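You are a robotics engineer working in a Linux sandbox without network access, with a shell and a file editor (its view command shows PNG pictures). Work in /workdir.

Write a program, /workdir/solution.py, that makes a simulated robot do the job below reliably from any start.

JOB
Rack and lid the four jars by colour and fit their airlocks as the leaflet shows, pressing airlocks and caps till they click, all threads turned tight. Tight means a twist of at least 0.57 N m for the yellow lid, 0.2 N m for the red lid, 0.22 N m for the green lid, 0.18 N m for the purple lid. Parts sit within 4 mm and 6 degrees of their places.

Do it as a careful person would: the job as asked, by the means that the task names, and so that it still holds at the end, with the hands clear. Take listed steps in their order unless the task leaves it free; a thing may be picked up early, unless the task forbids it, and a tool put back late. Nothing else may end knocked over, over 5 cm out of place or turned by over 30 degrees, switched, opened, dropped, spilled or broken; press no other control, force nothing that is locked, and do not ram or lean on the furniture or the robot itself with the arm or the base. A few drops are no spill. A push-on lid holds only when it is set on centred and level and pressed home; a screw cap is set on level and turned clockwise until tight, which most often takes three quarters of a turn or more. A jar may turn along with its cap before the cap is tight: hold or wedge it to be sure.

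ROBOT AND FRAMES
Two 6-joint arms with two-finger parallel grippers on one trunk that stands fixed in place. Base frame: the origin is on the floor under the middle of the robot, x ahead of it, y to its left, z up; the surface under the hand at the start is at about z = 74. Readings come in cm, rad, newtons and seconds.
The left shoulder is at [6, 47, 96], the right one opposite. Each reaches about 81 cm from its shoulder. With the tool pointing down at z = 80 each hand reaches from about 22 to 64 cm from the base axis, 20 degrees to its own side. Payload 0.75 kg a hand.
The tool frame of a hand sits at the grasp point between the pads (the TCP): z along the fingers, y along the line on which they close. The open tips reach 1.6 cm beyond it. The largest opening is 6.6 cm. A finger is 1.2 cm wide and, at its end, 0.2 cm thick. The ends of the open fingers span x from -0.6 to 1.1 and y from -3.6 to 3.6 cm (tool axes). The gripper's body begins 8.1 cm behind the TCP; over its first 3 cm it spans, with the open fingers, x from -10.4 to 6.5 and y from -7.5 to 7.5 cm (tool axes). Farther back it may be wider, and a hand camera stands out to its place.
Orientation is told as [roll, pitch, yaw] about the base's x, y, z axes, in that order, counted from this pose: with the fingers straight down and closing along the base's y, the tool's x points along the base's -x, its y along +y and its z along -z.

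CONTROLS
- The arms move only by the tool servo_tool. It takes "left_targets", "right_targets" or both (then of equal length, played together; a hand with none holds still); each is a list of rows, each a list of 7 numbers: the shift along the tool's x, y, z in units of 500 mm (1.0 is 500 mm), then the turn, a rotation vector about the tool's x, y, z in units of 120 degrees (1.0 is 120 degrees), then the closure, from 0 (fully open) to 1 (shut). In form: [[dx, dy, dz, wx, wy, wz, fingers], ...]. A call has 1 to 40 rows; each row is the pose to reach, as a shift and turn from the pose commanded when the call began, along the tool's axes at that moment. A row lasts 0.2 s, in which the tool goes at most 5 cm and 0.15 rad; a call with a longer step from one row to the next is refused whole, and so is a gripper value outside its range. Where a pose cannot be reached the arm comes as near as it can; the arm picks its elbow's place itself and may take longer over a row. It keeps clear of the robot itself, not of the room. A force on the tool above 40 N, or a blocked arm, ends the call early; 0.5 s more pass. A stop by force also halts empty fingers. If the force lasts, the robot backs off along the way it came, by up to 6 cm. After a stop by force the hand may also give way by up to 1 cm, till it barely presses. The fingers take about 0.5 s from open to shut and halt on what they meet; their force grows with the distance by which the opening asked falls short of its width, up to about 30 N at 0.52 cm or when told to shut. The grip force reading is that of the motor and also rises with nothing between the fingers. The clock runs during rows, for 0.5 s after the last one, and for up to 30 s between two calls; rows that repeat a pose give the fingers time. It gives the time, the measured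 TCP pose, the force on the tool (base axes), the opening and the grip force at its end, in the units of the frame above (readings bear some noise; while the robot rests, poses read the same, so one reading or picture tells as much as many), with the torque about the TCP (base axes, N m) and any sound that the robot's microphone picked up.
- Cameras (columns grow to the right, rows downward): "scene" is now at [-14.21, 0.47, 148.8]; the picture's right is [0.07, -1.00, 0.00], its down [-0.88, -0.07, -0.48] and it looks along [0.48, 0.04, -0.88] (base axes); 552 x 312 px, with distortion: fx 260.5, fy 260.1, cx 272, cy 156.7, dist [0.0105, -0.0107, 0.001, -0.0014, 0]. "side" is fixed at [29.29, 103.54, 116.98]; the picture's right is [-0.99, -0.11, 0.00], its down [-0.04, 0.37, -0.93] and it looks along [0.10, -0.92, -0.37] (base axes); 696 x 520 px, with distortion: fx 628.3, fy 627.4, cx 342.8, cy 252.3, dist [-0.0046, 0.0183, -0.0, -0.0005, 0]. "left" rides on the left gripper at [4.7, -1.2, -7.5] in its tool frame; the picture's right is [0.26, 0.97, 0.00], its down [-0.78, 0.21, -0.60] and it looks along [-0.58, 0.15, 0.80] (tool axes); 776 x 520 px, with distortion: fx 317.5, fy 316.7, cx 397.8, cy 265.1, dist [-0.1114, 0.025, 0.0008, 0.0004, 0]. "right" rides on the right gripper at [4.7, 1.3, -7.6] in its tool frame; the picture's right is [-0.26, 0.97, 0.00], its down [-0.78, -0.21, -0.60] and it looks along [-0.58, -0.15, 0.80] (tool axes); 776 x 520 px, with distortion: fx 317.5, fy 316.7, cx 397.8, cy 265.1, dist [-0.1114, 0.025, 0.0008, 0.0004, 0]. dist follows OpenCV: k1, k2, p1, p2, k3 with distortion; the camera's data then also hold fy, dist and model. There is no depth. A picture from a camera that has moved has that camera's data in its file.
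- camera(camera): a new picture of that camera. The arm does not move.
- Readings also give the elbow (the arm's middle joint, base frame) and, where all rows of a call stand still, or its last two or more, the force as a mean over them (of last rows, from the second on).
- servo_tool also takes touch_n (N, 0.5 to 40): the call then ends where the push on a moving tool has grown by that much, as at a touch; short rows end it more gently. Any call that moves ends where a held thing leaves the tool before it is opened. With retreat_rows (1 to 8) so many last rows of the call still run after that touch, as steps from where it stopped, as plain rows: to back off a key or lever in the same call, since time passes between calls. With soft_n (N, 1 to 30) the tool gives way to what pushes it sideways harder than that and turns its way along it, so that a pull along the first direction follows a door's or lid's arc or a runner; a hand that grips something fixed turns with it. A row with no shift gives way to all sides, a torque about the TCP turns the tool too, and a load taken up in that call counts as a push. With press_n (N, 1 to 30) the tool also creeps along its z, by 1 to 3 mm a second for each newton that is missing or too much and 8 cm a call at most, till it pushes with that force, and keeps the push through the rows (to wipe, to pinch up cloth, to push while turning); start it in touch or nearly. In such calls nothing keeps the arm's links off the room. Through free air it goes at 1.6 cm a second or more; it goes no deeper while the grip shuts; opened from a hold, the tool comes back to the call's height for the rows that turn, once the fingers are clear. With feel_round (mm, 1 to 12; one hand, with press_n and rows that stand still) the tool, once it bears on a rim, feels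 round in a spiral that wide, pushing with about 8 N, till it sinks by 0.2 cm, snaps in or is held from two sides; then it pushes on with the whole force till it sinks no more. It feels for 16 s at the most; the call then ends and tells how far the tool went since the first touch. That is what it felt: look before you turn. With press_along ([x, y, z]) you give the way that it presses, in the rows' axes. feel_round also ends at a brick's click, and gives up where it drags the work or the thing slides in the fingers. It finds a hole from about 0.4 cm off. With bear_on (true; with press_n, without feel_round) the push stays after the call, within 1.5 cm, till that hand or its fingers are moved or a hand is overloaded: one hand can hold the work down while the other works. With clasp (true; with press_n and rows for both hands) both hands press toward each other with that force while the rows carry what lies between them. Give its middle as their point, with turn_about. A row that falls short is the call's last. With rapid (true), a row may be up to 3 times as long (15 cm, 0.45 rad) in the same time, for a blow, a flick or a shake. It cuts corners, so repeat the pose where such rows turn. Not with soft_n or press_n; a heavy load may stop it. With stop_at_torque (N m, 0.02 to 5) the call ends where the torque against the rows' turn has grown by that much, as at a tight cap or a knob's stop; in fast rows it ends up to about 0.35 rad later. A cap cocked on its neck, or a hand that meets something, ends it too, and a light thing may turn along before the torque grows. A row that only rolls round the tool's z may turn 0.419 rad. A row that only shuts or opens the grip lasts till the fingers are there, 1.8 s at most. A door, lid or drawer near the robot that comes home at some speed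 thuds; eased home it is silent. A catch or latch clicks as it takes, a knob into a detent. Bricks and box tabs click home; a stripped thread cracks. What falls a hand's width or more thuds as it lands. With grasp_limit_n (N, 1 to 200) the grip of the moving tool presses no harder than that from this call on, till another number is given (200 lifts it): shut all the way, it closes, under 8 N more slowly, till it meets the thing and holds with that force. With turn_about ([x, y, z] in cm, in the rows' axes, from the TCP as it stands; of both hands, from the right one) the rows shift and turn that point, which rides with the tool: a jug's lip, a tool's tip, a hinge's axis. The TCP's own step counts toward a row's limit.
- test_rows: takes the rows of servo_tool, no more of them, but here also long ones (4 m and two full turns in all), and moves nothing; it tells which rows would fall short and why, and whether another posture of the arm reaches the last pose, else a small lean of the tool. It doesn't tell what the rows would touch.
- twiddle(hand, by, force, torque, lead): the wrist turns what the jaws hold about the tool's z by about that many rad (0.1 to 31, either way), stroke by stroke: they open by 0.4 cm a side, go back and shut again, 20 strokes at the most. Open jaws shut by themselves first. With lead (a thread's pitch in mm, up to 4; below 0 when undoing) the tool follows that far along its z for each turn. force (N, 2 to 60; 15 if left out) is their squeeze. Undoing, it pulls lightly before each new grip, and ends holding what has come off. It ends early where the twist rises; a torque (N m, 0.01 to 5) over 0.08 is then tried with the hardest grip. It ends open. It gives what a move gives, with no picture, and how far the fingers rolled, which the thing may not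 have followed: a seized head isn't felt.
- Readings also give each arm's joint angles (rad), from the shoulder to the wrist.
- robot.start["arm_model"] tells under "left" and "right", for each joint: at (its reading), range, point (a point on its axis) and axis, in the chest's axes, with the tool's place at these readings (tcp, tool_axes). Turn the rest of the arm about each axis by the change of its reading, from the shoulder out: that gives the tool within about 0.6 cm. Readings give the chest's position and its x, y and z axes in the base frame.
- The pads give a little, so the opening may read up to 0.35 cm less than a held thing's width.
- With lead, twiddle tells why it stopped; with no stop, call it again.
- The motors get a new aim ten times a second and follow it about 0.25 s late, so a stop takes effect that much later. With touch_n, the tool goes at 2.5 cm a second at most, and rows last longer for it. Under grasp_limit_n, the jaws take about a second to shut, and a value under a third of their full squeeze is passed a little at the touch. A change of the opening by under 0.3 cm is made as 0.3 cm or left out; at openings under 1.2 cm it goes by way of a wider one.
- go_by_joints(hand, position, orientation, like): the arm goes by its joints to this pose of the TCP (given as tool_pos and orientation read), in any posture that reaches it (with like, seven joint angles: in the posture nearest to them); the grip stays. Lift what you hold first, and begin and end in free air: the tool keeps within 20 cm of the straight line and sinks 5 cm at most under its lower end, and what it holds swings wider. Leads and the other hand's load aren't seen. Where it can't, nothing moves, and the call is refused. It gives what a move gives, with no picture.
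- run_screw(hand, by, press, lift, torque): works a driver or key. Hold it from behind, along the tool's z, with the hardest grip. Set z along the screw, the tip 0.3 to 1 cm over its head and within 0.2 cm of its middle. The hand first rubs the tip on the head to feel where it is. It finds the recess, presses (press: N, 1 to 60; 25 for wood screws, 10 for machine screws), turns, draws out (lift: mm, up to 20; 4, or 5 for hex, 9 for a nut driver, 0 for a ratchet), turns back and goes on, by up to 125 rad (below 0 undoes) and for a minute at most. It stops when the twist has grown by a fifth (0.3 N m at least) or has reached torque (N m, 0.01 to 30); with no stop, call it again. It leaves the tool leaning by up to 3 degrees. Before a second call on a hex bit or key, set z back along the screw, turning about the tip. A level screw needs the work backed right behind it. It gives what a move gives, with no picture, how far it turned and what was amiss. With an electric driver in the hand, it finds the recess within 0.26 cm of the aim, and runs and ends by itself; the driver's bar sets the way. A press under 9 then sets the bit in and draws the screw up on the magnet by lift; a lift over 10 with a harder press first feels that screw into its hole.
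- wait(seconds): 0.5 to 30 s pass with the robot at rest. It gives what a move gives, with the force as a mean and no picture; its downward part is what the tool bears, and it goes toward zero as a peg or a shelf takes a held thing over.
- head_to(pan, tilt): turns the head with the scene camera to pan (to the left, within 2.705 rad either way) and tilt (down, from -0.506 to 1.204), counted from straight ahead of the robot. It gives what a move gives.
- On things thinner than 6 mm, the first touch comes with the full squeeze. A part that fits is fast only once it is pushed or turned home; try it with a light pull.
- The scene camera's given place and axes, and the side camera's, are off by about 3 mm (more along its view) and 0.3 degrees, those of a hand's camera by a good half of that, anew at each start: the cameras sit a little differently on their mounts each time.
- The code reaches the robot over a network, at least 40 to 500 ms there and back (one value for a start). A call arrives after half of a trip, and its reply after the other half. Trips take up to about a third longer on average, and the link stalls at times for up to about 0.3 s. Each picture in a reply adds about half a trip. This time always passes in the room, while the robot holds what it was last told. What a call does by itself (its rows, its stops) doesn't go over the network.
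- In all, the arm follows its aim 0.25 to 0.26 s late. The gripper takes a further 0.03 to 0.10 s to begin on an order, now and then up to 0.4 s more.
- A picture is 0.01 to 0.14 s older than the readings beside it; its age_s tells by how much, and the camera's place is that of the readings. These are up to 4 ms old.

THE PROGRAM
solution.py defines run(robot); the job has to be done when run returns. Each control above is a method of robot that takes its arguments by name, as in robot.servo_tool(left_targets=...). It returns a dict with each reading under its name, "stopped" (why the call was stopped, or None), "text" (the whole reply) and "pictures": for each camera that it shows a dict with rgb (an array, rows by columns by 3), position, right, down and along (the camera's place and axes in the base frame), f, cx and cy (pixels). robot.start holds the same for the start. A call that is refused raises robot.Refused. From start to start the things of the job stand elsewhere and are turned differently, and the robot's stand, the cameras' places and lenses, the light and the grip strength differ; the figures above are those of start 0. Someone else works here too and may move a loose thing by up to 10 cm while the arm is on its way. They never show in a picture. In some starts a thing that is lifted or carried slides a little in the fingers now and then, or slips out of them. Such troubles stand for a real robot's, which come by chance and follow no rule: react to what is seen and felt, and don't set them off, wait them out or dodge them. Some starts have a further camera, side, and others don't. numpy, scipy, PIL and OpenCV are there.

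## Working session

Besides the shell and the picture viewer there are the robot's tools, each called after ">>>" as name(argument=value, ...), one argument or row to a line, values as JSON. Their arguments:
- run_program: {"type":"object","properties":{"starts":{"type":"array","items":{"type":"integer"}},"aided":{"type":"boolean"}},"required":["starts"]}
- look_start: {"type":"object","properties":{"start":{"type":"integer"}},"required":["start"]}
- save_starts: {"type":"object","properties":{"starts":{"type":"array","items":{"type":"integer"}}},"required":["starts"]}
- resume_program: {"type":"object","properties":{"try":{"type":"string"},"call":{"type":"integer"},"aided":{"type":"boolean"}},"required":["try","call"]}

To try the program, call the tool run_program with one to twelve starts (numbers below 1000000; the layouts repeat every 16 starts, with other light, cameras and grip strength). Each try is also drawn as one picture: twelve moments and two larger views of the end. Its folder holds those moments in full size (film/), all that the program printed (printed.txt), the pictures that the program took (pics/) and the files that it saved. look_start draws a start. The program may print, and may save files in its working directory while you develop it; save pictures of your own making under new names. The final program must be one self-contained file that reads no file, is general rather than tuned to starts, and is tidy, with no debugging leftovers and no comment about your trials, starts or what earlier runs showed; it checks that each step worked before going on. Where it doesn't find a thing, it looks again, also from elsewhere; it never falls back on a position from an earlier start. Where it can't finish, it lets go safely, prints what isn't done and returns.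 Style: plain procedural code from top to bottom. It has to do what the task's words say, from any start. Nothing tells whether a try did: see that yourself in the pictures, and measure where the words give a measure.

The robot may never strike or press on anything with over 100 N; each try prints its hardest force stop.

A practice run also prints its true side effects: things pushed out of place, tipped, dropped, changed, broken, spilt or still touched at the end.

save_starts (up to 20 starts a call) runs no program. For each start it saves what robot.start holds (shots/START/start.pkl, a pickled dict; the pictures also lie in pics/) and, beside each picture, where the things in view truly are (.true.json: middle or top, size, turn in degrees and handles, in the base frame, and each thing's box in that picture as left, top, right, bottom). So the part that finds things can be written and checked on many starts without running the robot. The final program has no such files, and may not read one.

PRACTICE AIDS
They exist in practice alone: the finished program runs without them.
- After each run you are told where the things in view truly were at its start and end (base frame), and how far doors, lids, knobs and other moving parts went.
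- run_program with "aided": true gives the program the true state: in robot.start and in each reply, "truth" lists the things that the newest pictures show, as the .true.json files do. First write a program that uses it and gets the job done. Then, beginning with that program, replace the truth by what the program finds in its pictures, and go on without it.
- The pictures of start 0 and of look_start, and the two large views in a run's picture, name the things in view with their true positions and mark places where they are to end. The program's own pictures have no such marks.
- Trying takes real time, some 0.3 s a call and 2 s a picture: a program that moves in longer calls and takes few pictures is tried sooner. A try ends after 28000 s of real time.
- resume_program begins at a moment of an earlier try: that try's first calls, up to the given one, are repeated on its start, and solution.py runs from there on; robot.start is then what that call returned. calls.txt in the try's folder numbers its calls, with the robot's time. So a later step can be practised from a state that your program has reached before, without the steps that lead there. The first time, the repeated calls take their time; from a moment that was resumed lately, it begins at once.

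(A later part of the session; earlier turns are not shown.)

```bash
cd /workdir && sed -n 520,600p src/j_job.py; cat src/a_basics.py src/b_shapes.py
```

```text
    set_thing(rack, goal, spread(0.8, 0.02, 0.001, 0.05))
    for hand in holds:
        look(hand)
    for hand in holds:
        park(hand)
        set_opening(hand, FULL_OPENING)
    find_carrier(overview(), rack, goal[1, 3] + np.arange(-8, 8, 0.8))
    look_at(to_outer(rack["pose"], [-9, 0, 4]))


def is_near(frame, goal, within):
    step = step_between(frame, goal)
    return abs(step[0]) + 13.5 * abs(step[5]) < within and abs(step[1]) < 3.5


def draw_rack_near():
    """Hooks into the end holes and pulls the empty rack into both arms' reach."""
    for _ in range(3):
        goal = working_pose()
        if not is_near(THINGS["rack"]["pose"], goal, 1.6):
            slide_rack(goal, {"left": [-13.5, -1.75, 1.0], "right": [13.5, -1.75, 1.0]}, -1)


def push_rack_back(home):
    for _ in range(3):
        if not is_near(THINGS["rack"]["pose"], home, 3.5) and THINGS["rack"]["pose"][0, 3] < home[0, 3] - 2:
            slide_rack(home, {"left": [-16, -5.5, 0.8], "right": [16, -5.5, 0.8]}, 1)


# ---------------------------------------------------------------- the job

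STEPS = {"jar": 24, "lid": 20, "turn": 10, "airlock": 26, "float": 26, "cap": 22}


def fit_everything():
    """Works through the leaflet's steps; after a mishap the earliest step that is open comes first again."""
    tries = dict.fromkeys(STEPS, 0)
    while True:
        step = next((step for step in STEPS if step in map(next_step, COLOURS) and tries[step] < STEPS[step]), None)
        if step is None:
            return
        tries[step] += 1
        if step == "turn":
            loose = [colour for colour in COLOURS if next_step(colour) == step]
            screw_tight(loose[tries[step] // 7 % len(loose)])
        else:
            fit_one(step)


def assemble():
    if survey():
        home = THINGS["rack"]["pose"]
        draw_rack_near()
        fit_everything()
        push_rack_back(home)


def run(robot):
    begin(robot)
    try:
        assemble()
    except (robot.Refused, ValueError, cv2.error) as trouble:
        print("Had to stop:", trouble)
    for thing in known_things():
        if thing["on"] in HANDS:
            set_aside(thing["on"], thing)
    for hand in HANDS:
        park(hand)
    for colour in COLOURS:
        if next_step(colour):
            print(f"Not done: the {colour} jar, from its step '{next_step(colour)}' on.")
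"""Racks four jars by colour, screws their lids on and fits airlocks, floats and dust caps.

Lengths are in cm, angles in rad. A pose is a 4 x 4 matrix in the base frame.
"""
import cv2
import numpy as np

UP = np.array([0.0, 0.0, 1.0])
DEG = np.pi / 180
HANDS = ("left", "right")
OTHER = {"left": "right", "right": "left"}
COLOURS = ("yellow", "red", "green", "purple")
TABLE_Z = 74.0


# ---------------------------------------------------------------- geometry

def unit(v):
    v = np.asarray(v, float)
    return v / (np.linalg.norm(v, axis=-1, keepdims=True) + 1e-12)


def norm(v):
    return np.linalg.norm(v, axis=-1)


def turn(vector):
    return cv2.Rodrigues(np.asarray(vector, float))[0]


def turn_vector(rotation):
    sine = np.array([rotation[2, 1] - rotation[1, 2], rotation[0, 2] - rotation[2, 0],
                     rotation[1, 0] - rotation[0, 1]]) / 2
    cosine = (np.trace(rotation) - 1) / 2
    if cosine < -0.99:
        return cv2.Rodrigues(np.ascontiguousarray(rotation))[0].ravel()
    return unit(sine) * np.arctan2(norm(sine), cosine)


def angle_between(a, b):
    return np.arctan2(norm(np.cross(a, b)), np.dot(a, b))


def turn_onto(a, b):
    """The shortest rotation that takes direction a to direction b."""
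    axis = np.cross(a, b)
    if norm(axis) < 1e-6:
        axis = np.cross(a, [0.6, 0.8, 0.01])
    return turn(unit(axis) * angle_between(a, b))


def pose(position, rotation=None):
    result = np.eye(4)
    result[:3, 3] = position
    if rotation is not None:
        result[:3, :3] = rotation
    return result


def inverse(frame):
    return pose(-frame[:3, :3].T @ frame[:3, 3], frame[:3, :3].T)


def to_outer(frame, points):
    return np.asarray(points) @ frame[:3, :3].T + frame[:3, 3]


def to_inner(frame, points):
    return (np.asarray(points) - frame[:3, 3]) @ frame[:3, :3]


def shifted(frame, shift):
    return pose(frame[:3, 3] + shift, frame[:3, :3])


def nudged(frame, step):
    """The frame after a shift step[:3] and a turn step[3:] about its own origin."""
    return pose(frame[:3, 3] + step[:3], turn(step[3:]) @ frame[:3, :3])


def step_between(a, b):
    return np.r_[b[:3, 3] - a[:3, 3], turn_vector(b[:3, :3] @ a[:3, :3].T)]


def turned_about(frame, point, vector):
    rotation = turn(vector)
    return pose(point + rotation @ (frame[:3, 3] - point), rotation @ frame[:3, :3])


def ramp(value, low, high):
    return np.clip((value - low) / (high - low), 0, 1)


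# ---------------------------------------------------------------- the arms' kinematics

TOOL_DOWN = np.diag([-1.0, 1.0, -1.0])
SHOULDER = {"left": np.array([6.0, 47.0, 96.0]), "right": np.array([6.0, -47.0, 96.0])}
JOINT_SIGN = {"left": np.array([-1, 1, 1, -1, 1, -1]), "right": np.ones(6)}
JOINT_AXIS = (2, 1, 1, 2, 1, 2)
LINKS = np.array([[0, 0, 0], [5.95, 0, 30], [0, 0, 20], [0, 0, 10], [0, 0, 10.48], [0, 0, 9.5]])
JOINT_LOW = np.array([-3.054, -1.815, 0.035, -3.054, -1.833, -3.054])
JOINT_HIGH = np.array([3.054, 1.222, 3.107, 3.054, 2.199, 3.054])


def arm_chain(hand, angles):
    """The tool's pose, and a point on and the direction of each joint's axis."""
    point, rotation, points, axes = SHOULDER[hand], np.eye(3), [], []
    for angle, axis, link in zip(angles, JOINT_AXIS, LINKS):
        points.append(point)
        axes.append(rotation[:, axis])
        rotation = rotation @ turn(np.eye(3)[axis] * angle)
        point = point + rotation @ link
    return pose(point, rotation), np.array(points), np.array(axes)


def tool_at(hand, angles):
    return arm_chain(hand, angles)[0]


def jacobian(hand, angles):
    tool, points, axes = arm_chain(hand, angles)
    return np.r_[np.cross(axes, tool[:3, 3] - points).T, axes.T]


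def angles_for(hand, tools):
    """Joint angles (elbow up, wrist bent down) for one or many tool poses; nan where out of reach."""
    upper, fore, bend = np.hypot(5.95, 30), 30.0, np.arctan2(5.95, 30)
    wrist = tools[..., :3, 3] - 19.98 * tools[..., :3, 2] - SHOULDER[hand]
    cosine = (norm(wrist) ** 2 - upper ** 2 - fore ** 2) / (2 * upper * fore)
    elbow = np.arccos(np.where(abs(cosine) <= 1, cosine, np.nan))
    waist = np.arctan2(wrist[..., 1], wrist[..., 0])
    lift = (np.arctan2(norm(wrist[..., :2]), wrist[..., 2])
            - np.arctan2(fore * np.sin(elbow), upper + fore * cosine))
    pitch = lift + elbow
    out = np.stack([np.cos(waist), np.sin(waist), 0 * waist], -1)
    forearm = np.stack([out * np.cos(pitch)[..., None] - UP * np.sin(pitch)[..., None], np.cross(UP, out),
                        out * np.sin(pitch)[..., None] + UP * np.cos(pitch)[..., None]], -2)
    m = forearm @ tools[..., :3, :3]
    return np.stack([waist, lift - bend, elbow + bend, np.arctan2(m[..., 1, 2], m[..., 0, 2]),
                     np.arccos(np.clip(m[..., 2, 2], -1, 1)), np.arctan2(m[..., 2, 1], -m[..., 2, 0])], -1)


def read_pose(reading, hand):
    roll, pitch, yaw = reading[hand + "_orientation"]
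    rotation = turn([0, 0, yaw]) @ turn([0, pitch, 0]) @ turn([roll, 0, 0]) @ TOOL_DOWN
    return pose(reading[hand + "_tool_pos"], rotation)


def read_angles(reading, hand):
    return np.array(reading[hand + "_joint angles"])[[0, 1, 3, 4, 5, 6]] * JOINT_SIGN[hand]


# ---------------------------------------------------------------- what the things look like
# A shape has its origin in its middle and its z along its axis. An edge point is a row of
# position, tangent, the normals of the two faces that meet there, the direction out of the
# marked region, the cue when it is an outline, the cue when both faces show, and its own number.

CUES = ("none", "own", "crease", "darker", "brighter", "line", "pale line", "greyer", "hole", "pale", "glossy",
        "any") + COLOURS
CUE = {name: number for number, name in enumerate(CUES)}
SOCKET_X = dict(zip(COLOURS, (-13.5, -4.5, 4.5, 13.5)))
SOCKET_Y = 0.6


def edge_rows(points, tangents, face_a, face_b, outward, outline, inner):
    columns = np.broadcast_arrays(points, tangents, face_a, face_b, outward)
    return np.hstack([*columns, np.tile([CUE[outline], CUE[inner]], (len(points), 1))])


def ring(radius, z, face_a, face_b, outward, outline, inner, count=36, x=0.0, y=0.0):
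    """A circular edge; faces and outward are given as (radial, axial)."""
    angle = np.arange(count) * 2 * np.pi / count
    radial = np.c_[np.cos(angle), np.sin(angle), 0 * angle]
    a, b, out = (radial * v[0] + UP * v[1] for v in (face_a, face_b, outward))
    return edge_rows(radial * radius + [x, y, z], np.cross(UP, radial), a, b, out, outline, inner)


def straight(start, end, face_a, face_b, outward, outline, inner, spacing):
    count = max(2, int(norm(end - start) / spacing))
    points = start + np.outer((np.arange(count) + 1) / (count + 1), end - start)
    return edge_rows(points, unit(end - start), face_a, face_b, outward, outline, inner)


def rectangle_sides(middle, half_x, half_y):
    for out in np.array([[1.0, 0, 0], [0, 1, 0], [-1, 0, 0], [0, -1, 0]]):
        centre, along = middle + out * [half_x, half_y, 0], np.cross(UP, out) * [half_x, half_y, 0]
        yield centre - along, centre + along, out


def wooden_top(middle, half_x, half_y):
    return [straight(a, b, UP, out, out - UP, "darker", "brighter", 1.2)
            for a, b, out in rectangle_sides(np.array(middle), half_x, half_y)]


def drum_edges(radius, low, high):
    return [ring(radius, high - 0.05, (0, 1), (1, 0), (1, -1), "own", "crease"),
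            ring(radius, low, (0, -1), (1, 0), (1, 1), "own", "none")]


def rack_edges():
    edges = wooden_top([0, 0, 1.8], 18, 5)
    for colour, x in SOCKET_X.items():
        edges.append(ring(2.95, 1.8, (0, 1), (0, 1), (1, 0), "none", "darker", 24, x, SOCKET_Y))
        edges += [straight(a, b, UP, UP, out, "none", colour, 0.7)
                  for a, b, out in rectangle_sides(np.array([x, -3.82, 1.82]), 2.6, 0.87)]
    return edges


def shape(edges, flanks=(), drums=(), boxes=()):
    """flanks: (radius, z, radius, z, cue); drums: (radius, low, high); boxes: (middle, half sizes)."""
    rows = np.vstack([np.c_[edge, np.full(len(edge), number)] for number, edge in enumerate(edges)])
    radius = max([drum[0] for drum in drums] + [norm(box[1][:2]) for box in boxes])
    half = max([drum[2] for drum in drums] + [box[1][2] for box in boxes[:1]])
    return {"edges": rows, "flanks": flanks, "drums": drums, "boxes": boxes, "radius": radius, "half": half}


BAND = [ring(2.81, 1.88, (1, 0), (1, 0), (0, 1), "none", "own", 48),
        ring(2.81, -0.3, (1, 0), (1, 0), (0, -1), "none", "own", 48)]
LID_HEIGHT = 5.2
SHAPES = {
    "rack": shape(rack_edges(), boxes=[([0, 0, 0], [18, 5, 1.8])]),
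    "board": shape(wooden_top([0, 0, 0.5], 11.7, 12.9), boxes=[([0, 0, 0], [11.7, 12.9, 0.5])]),
    "holder": shape(wooden_top([0, 0, 0.5], 11.7, 12.9)
                    + [ring(0.5, 3.5, (0, 1), (0, 1), (1, 0), "none", "darker", 8, x, 8.5)
                       for x in (-8.7, -2.9, 2.9, 8.7)],
                    boxes=[([0, 0, 0], [11.7, 12.9, 0.5]), ([0, 8.5, 2], [11.05, 1.7, 1.5])]),
    "jar": shape(BAND + [ring(2.08, 5.48, (0, 0), (0, 0), (1, 0), "none", "line")],
                 flanks=[(2.81, -0.2, 2.81, 1.8, "own")], drums=[(2.8, -5.5, 3.4), (2.3, 3.4, 5.5)]),
    "lidded jar": shape(BAND + drum_edges(2.585, 4.25, 5.85), drums=[(2.8, -5.5, 3.4), (2.6, 4.25, 5.85)],
                        flanks=[(2.81, -0.2, 2.81, 1.8, "own"), (2.58, 4.35, 2.58, 5.75, "own")]),
    "lid": shape(drum_edges(2.585, -0.95, 0.65)
                 + [ring(1.04, 0.95, (0, 1), (1, 0), (1, 0), "hole", "none", 24),
                    ring(1.04, 0.7, (0, 1), (1, 0), (1, -1), "none", "hole", 24),
                    ring(2.25, -0.95, (0, -1), (0, -1), (1, 0), "none", "darker")],
                 flanks=[(2.58, -0.85, 2.58, 0.55, "own")], drums=[(2.6, -0.95, 0.65), (1.0, 0.65, 0.95)]),
    "airlock": shape([ring(1.58, 1.7, (1, 0), (1, 0), (0, 1), "none", "line", 48),
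                      ring(1.58, 4.5, (0, 1), (1, 0), (1, -1), "greyer", "none"),
                      ring(1.51, 4.55, (0, 1), (0, 1), (1, 0), "none", "pale line"),
                      ring(0.35, -4.5, (0, -1), (1, 0), (1, 1), "greyer", "none", 12)],
                     flanks=[(1.53, -0.6, 1.53, 4.3, "greyer"), (0.85, -1.9, 1.6, -0.85, "greyer"),
                             (0.35, -4.4, 0.47, -2.0, "greyer")],
                     drums=[(1.6, -0.9, 4.5), (1.0, -1.8, -0.9), (0.4, -4.5, -1.8)]),
    "float": shape([ring(1.06, 1.65, (0, 1), (1, 0), (1, -1), "glossy", "glossy"),
                    ring(1.06, -1.7, (0, -1), (1, 0), (1, 1), "own", "none")],
                   flanks=[(1.05, -1.6, 1.05, 1.6, "own")], drums=[(1.1, -1.7, 1.7)]),
    "cap": shape([ring(1.88, 0.56, (0, 1), (1, 0), (1, -1), "pale", "any", 54),
                  ring(1.85, -0.6, (0, -1), (1, 0), (1, 1), "any", "any"),
                  ring(1.62, -0.6, (0, -1), (-0.8, -0.6), (1, 0), "none", "darker")],
                 flanks=[(1.87, -0.62, 1.87, 0.5, "any")], drums=[(1.9, -0.6, 0.6)]),
}
COLOUR_MIDDLE = {"jar": 0.8, "lidded jar": LID_HEIGHT, "lid": 0.0, "airlock": 1.1, "float": 0.0, "cap": 0.0}
SURE_MATCH = {"rack": 0.5, "board": 0.4, "holder": 0.4,
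              "jar": 0.52, "lid": 0.62, "airlock": 0.5, "float": 0.65, "cap": 0.7}
FIRST_MATCH = {**SURE_MATCH, "cap": 0.88, "lidded jar": 0.55}

# One finger as two convex pieces: x, distance outward from its tip's inner face, z.
FINGER = (np.array([[0.85, 0, 1.9], [-0.2, 0, 1.8], [0.85, 0.25, 1.9], [-2.1, 0.65, -5.2], [2.0, 0.5, -3.6],
                    [2.0, 2.3, -3.6], [-2.1, 3.0, -5.2]]),
          np.array([[2.0, 0.5, -3.6], [2.0, 2.3, -3.6], [2.65, 0.65, -4.7], [2.65, 3.0, -4.7], [2.6, 3.2, -5.6],
                    [1.9, 3.4, -7.3], [1.9, 0.75, -7.3], [-2.1, 0.65, -5.2], [-2.1, 0.75, -7.3]]))
```

```bash
cd /workdir && cat src/c_vision.py src/d_world.py
```

```text
# ---------------------------------------------------------------- pictures

def make_view(picture):
    """The picture with its lens and with its camera's frame as the robot tells it."""
    left, _, right = np.linalg.svd(np.array([picture["right"], picture["down"], picture["along"]]).T)
    rgb = cv2.GaussianBlur(np.asarray(picture["rgb"], np.float32), (0, 0), 0.7)
    lens = (picture["f"], picture.get("fy", picture["f"]), picture["cx"] - 0.5, picture["cy"] - 0.5,
            *picture.get("dist", np.zeros(5))[:4])
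    return {"rgb": rgb, "lens": lens, "frame": pose(picture["position"], left @ right),
            "hidden": np.zeros(rgb.shape[:2], np.uint8)}


def project(view, points):
    """Pixels of points; points behind the camera fall far outside the picture."""
    fx, fy, cx, cy, k1, k2, p1, p2 = view["lens"]
    inner = to_inner(view["frame"], points)
    depth = np.maximum(inner[..., 2], 0.25 * norm(inner[..., :2]) + 1e-6)
    x, y = inner[..., 0] / depth, inner[..., 1] / depth
    r2 = x * x + y * y
    gain = 1 + k1 * r2 + k2 * r2 * r2
    return np.stack([fx * (x * gain + 2 * p1 * x * y + p2 * (r2 + 2 * x * x)) + cx,
                     fy * (y * gain + 2 * p2 * x * y + p1 * (r2 + 2 * y * y)) + cy], -1)


def sight_lines(view, pixels):
    fx, fy, cx, cy = view["lens"][:4]
    flat = cv2.undistortPoints(np.asarray(pixels, float).reshape(-1, 1, 2),
                               np.array([[fx, 0, cx], [0, fy, cy], [0, 0, 1]]), np.array(view["lens"][4:]))
    lines = unit(np.c_[flat.reshape(-1, 2), np.ones(len(flat))]) @ view["frame"][:3, :3].T
    return lines.reshape(np.shape(pixels)[:-1] + (3,))


def point_at_height(view, pixels, z):
    lines, eye = sight_lines(view, pixels), view["frame"][:3, 3]
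    return eye + lines * ((z - eye[2]) / np.minimum(lines[..., 2:], -1e-3))


def in_sight(view, pixels, border=3):
    height, width = view["hidden"].shape
    x, y = np.rint(np.clip(pixels, -1, 9999)).astype(int).T
    inside = (x >= border) & (x < width - border) & (y >= border) & (y < height - border)
    return (inside & (view["hidden"][np.clip(y, 0, height - 1), np.clip(x, 0, width - 1)] == 0)).T


def sample(image, pixels):
    flat = np.asarray(pixels, np.float32).reshape(len(pixels), -1, 2)
    values = cv2.remap(image, flat[..., 0], flat[..., 1], cv2.INTER_LINEAR, borderMode=cv2.BORDER_REPLICATE)
    return values.reshape(np.shape(pixels)[:-1] + image.shape[2:])


def hide_fingers(view, tool, opening):
    blend = np.linspace(0, 1, 5)[:, None, None, None]
    for side in (-1, 1):
        for piece in FINGER:
            corners = (piece + [0, opening / 2, 0]) * [1, side, 1]
            points = (corners[:, None] * blend + corners[None] * (1 - blend)).reshape(-1, 3)
            pixels = np.clip(project(view, to_outer(tool, points)), -3000, 3000)
            cv2.fillConvexPoly(view["hidden"], cv2.convexHull(pixels.astype(np.int32)), 1)
    near = cv2.dilate(view["hidden"], np.ones((25, 25), np.uint8)) > 0
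    core = cv2.erode(view["hidden"], np.ones((13, 13), np.uint8)) > 0
    black = (view["rgb"].max(2) < 75) & (np.ptp(view["rgb"], axis=2) < 28)
    view["hidden"] = cv2.dilate((core | (near & black)).astype(np.uint8), np.ones((7, 7), np.uint8))


def chroma(rgb):
    logs = np.log(rgb + 8)
    return logs[..., 0] - logs[..., 1], logs[..., 2] - logs[..., 1]


def warmth_of(rgb):
    return np.subtract(*chroma(rgb))


def likeness(rgb, colour):
    """How well pixels match a part's colour, from 0 to 1."""
    red, blue = chroma(rgb)
    if colour == "yellow":
        return ramp(-red - blue, 0.28, 0.44) * ramp(red, -0.05, 0.03)
    if colour == "red":
        return ramp(red + blue, 0.1, 0.3) * ramp(-blue, -0.15, -0.05) * ramp(red, 0.2, 0.35)
    if colour == "green":
        return ramp(-red, 0.03, 0.15) * ramp(-blue, 0.08, 0.2)
    if colour == "purple":
        return ramp(red, 0.03, 0.13) * ramp(blue, 0.05, 0.2)
    if colour == "blue":
        return ramp(blue - red, 0.15, 0.35) * ramp(-red, 0.0, 0.1) * ramp(blue, -0.02, 0.06)
    grey = ramp(-np.hypot(red - 0.03, blue + 0.05), -0.3, -0.16)
    return grey * (ramp(rgb[..., 1], 60, 110) if colour == "white" else ramp(rgb[..., 1], 45, 70))


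# ---------------------------------------------------------------- matching shapes to edges

def outline_of(kind, frame, eye):
    """The edge points that face the eye: position, tangent, outward direction, cue, edge number."""
    rows, eye = SHAPES[kind]["edges"], to_inner(frame, eye)
    toward = unit(eye - rows[:, :3])
    a, b = ((rows[:, i:i + 3] * toward).sum(1) + (norm(rows[:, i:i + 3]) == 0) for i in (6, 9))
    is_outline = (np.maximum(a, b) > 0.03) & (np.minimum(a, b) < 0.03)
    cue = np.where(is_outline, rows[:, 15], np.where(np.minimum(a, b) > 0.15, rows[:, 16], 0))
    outward = np.where(is_outline[:, None], rows[:, 6:9] + rows[:, 9:12], rows[:, 12:15])
    found = [np.c_[rows[:, :6], outward, cue, rows[:, 17]][cue > 0]]
    for number, (r0, z0, r1, z1, flank_cue) in enumerate(SHAPES[kind]["flanks"]):
        cosine = (r0 + (r1 - r0) * (eye[2] - z0) / (z1 - z0)) / (norm(eye[:2]) + 1e-9)
        if abs(cosine) < 0.8:
            for side in (-1, 1):
                angle = np.arctan2(eye[1], eye[0]) + side * np.arccos(cosine)
                radial = np.array([np.cos(angle), np.sin(angle), 0])
                line = straight(radial * r0 + UP * z0, radial * r1 + UP * z1, UP, UP, radial, flank_cue, "none", 0.33)
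                found.append(np.c_[line[:, :6], line[:, 12:16], np.full(len(line), 100 + number)])
    found, rotation = np.vstack(found), frame[:3, :3].T
    return np.c_[to_outer(frame, found[:, :3]), found[:, 3:6] @ rotation, found[:, 6:9] @ rotation, found[:, 9:]]


def slab_span(start, way, low, high):
    way = np.where(abs(way) < 1e-9, 1e-9, way)
    a, b = (low - start) / way, (high - start) / way
    return np.minimum(a, b), np.maximum(a, b)


def blocks_sight(solid, frame, points, eye, grow):
    """Which of the points the thing hides from the eye."""
    start = to_inner(frame, points)
    way = to_inner(frame, eye) - start
    blocked = np.zeros(len(points), bool)
    for middle, half in solid["boxes"]:
        enter, leave = slab_span(start - middle, way, -np.array(half) - grow, np.array(half) + grow)
        blocked |= np.maximum(enter.max(1), 0) < np.minimum(leave.min(1), 1)
    for radius, low, high in solid["drums"]:
        enter, leave = slab_span(start[:, 2], way[:, 2], low - grow, high + grow)
        length2 = (way[:, :2] ** 2).sum(1) + 1e-9
        nearest = -(start[:, :2] * way[:, :2]).sum(1) / length2
        room = (radius + grow) ** 2 - ((start[:, :2] + nearest[:, None] * way[:, :2]) ** 2).sum(1)
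        half = np.sqrt(np.maximum(room, 0) / length2)
        blocked |= np.maximum(np.maximum(enter, nearest - half), 0) < np.minimum(np.minimum(leave, nearest + half), 1)
    return blocked


def visible_edges(view, thing, scene):
    """The thing's edge points that this picture can show, with their pixels and pixel gradients."""
    eye = view["frame"][:3, 3]
    rows = outline_of(thing["kind"], thing["pose"], eye)
    whole = max(len(rows), 1)
    rows = rows[in_sight(view, project(view, rows[:, :3]))]
    line = thing["pose"][:3, 3] - eye
    reach = np.hypot(SHAPES[thing["kind"]]["radius"], SHAPES[thing["kind"]]["half"])
    for other in scene:
        offset = other["pose"][:3, 3] - eye
        apart = norm(offset - line * np.clip(offset @ line / (line @ line), 0, 1))
        other_reach = np.hypot(SHAPES[other["kind"]]["radius"], SHAPES[other["kind"]]["half"])
        if len(rows) and other["name"] != thing["name"] and apart < reach + other_reach:
            lifted = rows[:, :3] + 0.5 * unit(eye - rows[:, :3])
            grow = -0.2 if SHAPES[other["kind"]]["boxes"] else 0.1
            rows = rows[~blocks_sight(SHAPES[other["kind"]], other["pose"], lifted, eye, grow)]
    if len(rows) and thing["kind"] in ("airlock", "holder", "jar", "lid"):
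        lifted = rows[:, :3] + 0.8 * unit(eye - rows[:, :3])
        rows = rows[~blocks_sight(SHAPES[thing["kind"]], thing["pose"], lifted, eye, -0.1)]
    pixels = project(view, rows[:, :3])
    slopes = (project(view, rows[:, None, :3] + 0.01 * np.eye(3)) - pixels[:, None]) / 0.01
    tangent, outward = (np.einsum("nk,nkp->np", rows[:, i:i + 3], slopes) for i in (3, 6))
    normal = unit(tangent[:, ::-1] * [1, -1])
    normal *= np.where((normal * outward).sum(1) < 0, -1, 1)[:, None]
    return {"points": rows[:, :3], "pixels": pixels, "normal": normal, "cue": rows[:, 9].astype(int),
            "number": rows[:, 10].astype(int), "slope": np.einsum("nkp,np->nk", slopes, normal),
            "share": len(rows) / whole}


def cue_response(cue, colour, profile):
    """Along each profile: a strength that peaks on an edge, and how much that edge is of the sought sort."""
    inside, middle, outside = profile[:, :-6], profile[:, 3:-3], profile[:, 6:]
    if cue in ("line", "pale line"):
        weights = [-1 / 3] * 3 if cue == "line" else [0, 0, 1]
        a, m, b = inside @ weights, middle @ weights, outside @ weights
        return 2 * m - a - b, ramp((m - np.maximum(a, b)) / (abs(a + b) / 2 + 10), 0.03, 0.15)
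    strength = norm(profile[:, 4:-2] - profile[:, 2:-4])
    inside, outside = profile[:, 1:-5], profile[:, 5:-1]
    sharp = ramp(strength / (middle.mean(-1) + 25), 0.03, 0.16)
    lighter = np.log((inside.mean(-1) + 8) / (outside.mean(-1) + 8))
    if cue == "darker":
        fitting = ramp(-lighter, 0.02, 0.2)
    elif cue == "brighter":
        fitting = ramp(lighter, 0.02, 0.2)
    elif cue == "greyer":
        own, around = (np.hypot(*chroma(side)) for side in (profile[:, :-6], profile[:, 6:]))
        fitting = np.maximum(ramp(around - own, 0.02, 0.11), 0.9 * ramp(-np.maximum(own, around), -0.4, -0.3))
        fitting = fitting * ramp(inside[..., 1], 30, 50)
    elif cue == "pale":
        fitting = ramp(warmth_of(outside) - warmth_of(inside), 0.03, 0.16) * ramp(inside[..., 1], 40, 60)
        fitting = np.maximum(fitting, likeness(inside, "white"))
    elif cue == "hole":
        fitting = ramp(-lighter, 0.1, 0.4) * likeness(outside, colour)
    elif cue == "any":
        fitting = 1.0
    elif cue == "glossy":
        fitting = 0.75 + 0.25 * np.maximum(likeness(inside, colour), likeness(outside, colour))
    elif cue == "crease":
        fitting = likeness(inside, colour) * likeness(outside, colour) * ramp(abs(lighter), 0.04, 0.2)
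    else:
        colour = colour if cue == "own" else cue
        fitting = likeness(inside, colour) * (1 - 0.85 * likeness(profile[:, 6:], colour))
        if colour == "blue":
            own, around = warmth_of(profile[:, :-6]), warmth_of(profile[:, 6:])
            fitting = np.maximum(fitting, ramp(around - own, 0.08, 0.25) * ramp(-own, -0.45, -0.25) * (lighter < 0.25))
    return strength, sharp * fitting


def search_edges(view, edges, colour, reach):
    """Adds to each edge point its likeliest matches along the normal: offsets in pixels, and scores."""
    steps = np.arange(-reach - 4, reach + 5)
    normal = edges["normal"]
    spots = edges["pixels"][:, None] + steps[:, None] * normal[:, None]
    along = (normal[:, ::-1] * [1, -1])[:, None]
    profile = sum(sample(view["rgb"], spots + k * along) for k in (-1, 0, 1)) / 3
    strength = np.zeros((len(normal), 2 * reach + 3))
    score = np.zeros_like(strength)
    for cue in np.unique(edges["cue"]):
        rows = edges["cue"] == cue
        strength[rows], score[rows] = cue_response(CUES[cue], colour, profile[rows])
    before, here, after = strength[:, :-2], strength[:, 1:-1], strength[:, 2:]
    score = score[:, 1:-1] * (here > before) * (here >= after) * in_sight(view, spots[:, 4:-4], 2)
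    offset = steps[4:-4] + np.clip(0.5 * (after - before) / np.maximum(2 * here - before - after, 1e-6), -0.5, 0.5)
    best = np.argsort(0.002 * abs(offset) * (score > 0) - score, axis=1)[:, :3]
    edges["offset"] = np.take_along_axis(offset, best, 1)
    edges["score"] = np.take_along_axis(score, best, 1)
    return edges


def pose_slopes(edges, pivot):
    """Pixels that each edge point moves along its normal for a shift, and a turn about the pivot."""
    return np.c_[edges["slope"], np.cross(edges["points"] - pivot, edges["slope"])]


def agreement(offset, score, moved, width):
    return score * np.exp(-0.5 * ((offset - moved[..., None]) / width) ** 2)


def match_of(edges):
    """From 0 to 1: how well the edge points lie on their matches."""
    width = np.hypot(1.5, 0.04 * norm(edges["slope"]))[:, None]
    return agreement(edges["offset"], edges["score"], np.zeros(len(width)), width).max(1).mean()


def solve_edges(slopes, offset, score, information, mean, width, noise):
    """The step that best lays the edge points on their matches, given a Gaussian belief about it.

    Matches are weighed softly within a width that shrinks. Also returns the points' weights.
    """
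    step = np.zeros(len(mean))
    for width in np.geomspace(width, np.maximum(0.4 * width, 0.9), 5):
        pull = agreement(offset, score, slopes @ step, np.reshape(width, (-1, 1)))
        total = pull.sum(1)
        aim = (pull * offset).sum(1) / (total + 1e-9)
        weight = total / (total + 0.25) / (noise ** 2 + (width - 0.9) ** 2)
        step = np.linalg.solve(information + slopes.T @ (slopes * weight[:, None]),
                               information @ mean + slopes.T @ (weight * aim))
    return step, weight


# ---------------------------------------------------------------- the belief about arms and things
# One Kalman filter holds the errors of both arms, those of the cameras, and each thing's pose
# relative to what carries it. A twist is a small motion: velocity at the origin, then turn.

OFFSETS, BASE, FLEX, PLAY, MOUNT = slice(0, 6), slice(6, 12), slice(12, 18), slice(18, 24), slice(24, 30)
ARM_SPREAD = np.r_[0.02, 0.015, 0.015, 0.06, 0.045, 0.05, [0.6] * 3, [0.004] * 3,
                   1e-5, 0.002, 0.004, 0.006, 0.015, 1e-5, [0.03] * 3, [0.002] * 3, [0.2, 0.2, 0.3], [0.004] * 3]
HEAD_SPREAD = np.r_[[0.4] * 3, [0.006] * 3]
SLOTS = {"left": slice(0, 30), "right": slice(30, 60), "scene": slice(60, 66)}
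STATE_SIZE = 66 + 6 * 23
LINK_WEIGHTS = np.array([0.0, 9.0, 6.0, 4.0, 0.0, 9.0])

ROBOT = {}
ARM = {}
THINGS = {}
BELIEF = {}


def spread(sideways, vertical, tilt, spin=1e-3):
    return np.array([sideways, sideways, vertical, tilt, tilt, spin])


def begin(robot):
    start = robot.start
    ROBOT.update(robot=robot, reading=start, heard="")
    THINGS.clear()
    BELIEF.update(errors=np.zeros(66), cov=np.diag(np.r_[ARM_SPREAD, ARM_SPREAD, HEAD_SPREAD,
                                                         np.ones(STATE_SIZE - 66)] ** 2))
    for hand in HANDS:
        ARM[hand] = {"mount": inverse(read_pose(start, hand)) @ make_view(start["pictures"][hand])["frame"],
                     "command": read_pose(start, hand), "doubt": 10.0, "closure": 0.0, "push": 0.0, "bound": False}
    take_reading(start)


def take_reading(reading):
    ROBOT["reading"] = reading
    for hand in HANDS:
        ARM[hand].update(angles=read_angles(reading, hand), opening=reading[hand + "_grip_width"])
        match_angles(hand, read_pose(reading, hand))
    refresh()


def match_angles(hand, told):
    """Trims the joint angles, which are read coarsely, to the tool pose, which is read finely."""
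    slopes = jacobian(hand, ARM[hand]["angles"]) * np.c_[[1, 1, 1, 20, 20, 20]]
    miss = step_between(tool_at(hand, ARM[hand]["angles"]), told) * [1, 1, 1, 20, 20, 20]
    ARM[hand]["angles"] = ARM[hand]["angles"] + np.linalg.solve(slopes.T @ slopes + np.eye(6), slopes.T @ miss)


def gravity_load(hand, angles):
    tool, points, axes = arm_chain(hand, angles)
    middles = (points + np.vstack([points[1:], points[5]])) / 2
    return np.array([axes[j] @ np.cross(UP, LINK_WEIGHTS[j:] @ (middles[j:] - points[j])) for j in range(6)]) / 100


def base_error(hand):
    error = BELIEF["errors"][SLOTS[hand]][BASE]
    return shifted(turned_about(np.eye(4), SHOULDER[hand], error[3:]), error[:3])


def joint_error(hand, angles):
    errors = BELIEF["errors"][SLOTS[hand]]
    return errors[OFFSETS] + errors[FLEX] * gravity_load(hand, angles)


def true_angles(hand):
    return ARM[hand]["angles"] + joint_error(hand, ARM[hand]["angles"])


def carrier_pose(name):
    if name is None:
        return np.eye(4)
    return ARM[name]["tool"] if name in HANDS else carrier_pose(THINGS[name]["on"]) @ THINGS[name]["local"]


def refresh():
    for hand in HANDS:
        ARM[hand]["tool"] = nudged(base_error(hand) @ tool_at(hand, true_angles(hand)),
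                                   BELIEF["errors"][SLOTS[hand]][PLAY])
    for thing in THINGS.values():
        thing["pose"] = carrier_pose(thing["name"])


def forget(slots, deviations):
    cov = BELIEF["cov"]
    cov[slots, :] = 0
    cov[:, slots] = 0
    cov[slots, slots] = np.diag(np.square(deviations))


def loosen(thing, deviations):
    BELIEF["cov"][thing["slots"], thing["slots"]] += np.diag(np.square(deviations))


def set_thing(thing, frame, deviations, on=None):
    """Believes anew where a thing is, and what carries it."""
    thing.update(on=on, local=inverse(carrier_pose(on)) @ frame, known=True)
    forget(thing["slots"], deviations)
    refresh()


def add_thing(name, kind, colour):
    first = 66 + 6 * len(THINGS)
    THINGS[name] = {"name": name, "kind": kind, "colour": colour, "slots": slice(first, first + 6), "on": None,
                    "local": np.eye(4), "pose": np.eye(4), "known": False, "match": 0.0, "share": 0.0,
                    "way_up": 0.0, "fitted": False, "tight": False}
    return THINGS[name]


def known_things():
    return [thing for thing in THINGS.values() if thing["known"]]


def hand_holding(thing):
    return thing["on"] if thing["on"] in HANDS + (None,) else hand_holding(THINGS[thing["on"]])


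def step_twists(axes, pivot):
    return np.block([[axes, np.cross(pivot, axes.T).T], [np.zeros((3, 3)), axes]])


def carrier_twists(name):
    """How a hand or thing moves for a change of each number in the state."""
    if name is None:
        return np.zeros((6, STATE_SIZE))
    if name not in HANDS:
        thing = THINGS[name]
        twists = carrier_twists(thing["on"])
        twists[:, thing["slots"]] = step_twists(carrier_pose(thing["on"])[:3, :3], thing["pose"][:3, 3])
        return twists
    twists = np.zeros((6, STATE_SIZE))
    _, points, axes = arm_chain(name, true_angles(name))
    own = twists[:, SLOTS[name]]
    own[:, OFFSETS] = np.r_[np.cross(points, axes).T, axes.T]
    own[:, FLEX] = own[:, OFFSETS] * gravity_load(name, ARM[name]["angles"])
    own[:, BASE] = step_twists(np.eye(3), SHOULDER[name])
    own[:, PLAY] = step_twists(np.eye(3), ARM[name]["tool"][:3, 3])
    return twists


def place_camera(view):
    """Puts the view's camera where the belief has it, and returns its twists."""
    camera = view["camera"]
    errors = BELIEF["errors"][SLOTS[camera]]
    if camera == "scene":
        view["frame"] = nudged(view["told"], errors)
        twists = np.zeros((6, STATE_SIZE))
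        twists[:, SLOTS[camera]] = step_twists(np.eye(3), view["frame"][:3, 3])
    else:
        view["frame"] = ARM[camera]["tool"] @ nudged(ARM[camera]["mount"], errors[MOUNT])
        twists = carrier_twists(camera)
        twists[:, SLOTS[camera]][:, MOUNT] = step_twists(ARM[camera]["tool"][:3, :3], view["frame"][:3, 3])
    return twists


def apply_step(step):
    BELIEF["errors"] += step[:66]
    for thing in known_things():
        thing["local"] = nudged(thing["local"], step[thing["slots"]])
    refresh()


def matched_edges(view, thing, reach):
    edges = visible_edges(view, thing, known_things())
    return search_edges(view, edges, thing["colour"], reach) if len(edges["pixels"]) >= 6 else None


def correct_belief(view, things):
    """Fits the whole belief to the edges of these things; in the end only those count that match."""
    root = np.linalg.cholesky(BELIEF["cov"] + 1e-12 * np.eye(STATE_SIZE))
    total = np.zeros(STATE_SIZE)
    for share in (1, 0.5, 0.25, 0):
        own = place_camera(view)
        rows = [(np.zeros((1, STATE_SIZE)), np.zeros((1, 3)), np.zeros((1, 3)), np.ones(1), np.ones(1))]
        for thing in things:
            edges = visible_edges(view, thing, known_things())
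            if len(edges["pixels"]) >= 6:
                slopes = pose_slopes(edges, 0) @ ((carrier_twists(thing["name"]) - own) @ root)
                reach = max(3, int(share * np.clip(2.5 * norm(slopes).mean(), 7, 26)))
                search_edges(view, edges, thing["colour"], reach)
                if share or match_of(edges) > 0.7 * SURE_MATCH[thing["kind"]]:
                    rows.append((slopes, edges["offset"], edges["score"], np.full(len(slopes), reach / 2),
                                 np.hypot(1.2, 0.06 * norm(edges["slope"]))))
        slopes, offset, score, width, noise = (np.concatenate(column) for column in zip(*rows))
        step, weight = solve_edges(slopes, offset, score, np.eye(STATE_SIZE), -total, width, noise)
        total += step
        apply_step(root @ step)
    cov = root @ np.linalg.solve(np.eye(STATE_SIZE) + slopes.T @ (slopes * weight[:, None]), root.T)
    BELIEF["cov"] = (cov + cov.T) / 2
    place_camera(view)


def colour_marks():
    marks = [([x + side, -3.8, 1.8], colour) for colour, x in SOCKET_X.items() for side in (-1.6, 1.6)]
    return to_outer(THINGS["rack"]["pose"], [mark[0] for mark in marks]), np.array([mark[1] for mark in marks])


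def align_roughly(view):
    """Finds a hand camera that may be many degrees off, by laying the known patches of colour on the picture."""
    twists = place_camera(view)
    points, colours = colour_marks()
    maps = {colour: (likeness(view["rgb"], colour) * (view["hidden"] == 0)).astype(np.float32)
            for colour in set(colours)}
    root = np.linalg.cholesky(twists @ BELIEF["cov"] @ twists.T)
    mean, cov, random = np.zeros(6), np.eye(6), np.random.default_rng(0)
    for blur in (9, 6, 4, 4):
        tries = random.multivariate_normal(mean, cov, 2500)
        moves = (tries @ root.T)[:, None]
        pixels = project(view, points - moves[..., :3] - np.cross(moves[..., 3:], points))
        seen = np.zeros(pixels.shape[:2])
        for colour, colour_map in maps.items():
            blurred = cv2.GaussianBlur(colour_map, (0, 0), blur)
            seen[:, colours == colour] = sample(blurred, pixels[:, colours == colour])
        worth = np.where(in_sight(view, pixels), np.log(0.05 + seen), -1.0).sum(1) - 0.25 * (tries ** 2).sum(1)
        best = tries[np.argsort(-worth)[:50]]
        mean, cov = best.mean(0), 1.2 * np.cov(best.T)
    apply_step(BELIEF["cov"] @ twists.T @ np.linalg.solve(root.T, mean))
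    place_camera(view)


def take_view(camera):
    view = make_view(ROBOT["robot"].camera(camera=camera)["pictures"][camera])
    view.update(camera=camera, told=view["frame"])
    if camera in HANDS:
        match_angles(camera, view["told"] @ inverse(ARM[camera]["mount"]))
        play = slice(SLOTS[camera].start + PLAY.start, SLOTS[camera].start + PLAY.stop)
        forget(play, ARM_SPREAD[PLAY])
        BELIEF["errors"][play] = 0
        refresh()
    place_camera(view)
    if camera in HANDS:
        hide_fingers(view, ARM[camera]["tool"], ARM[camera]["opening"])
    return view
```

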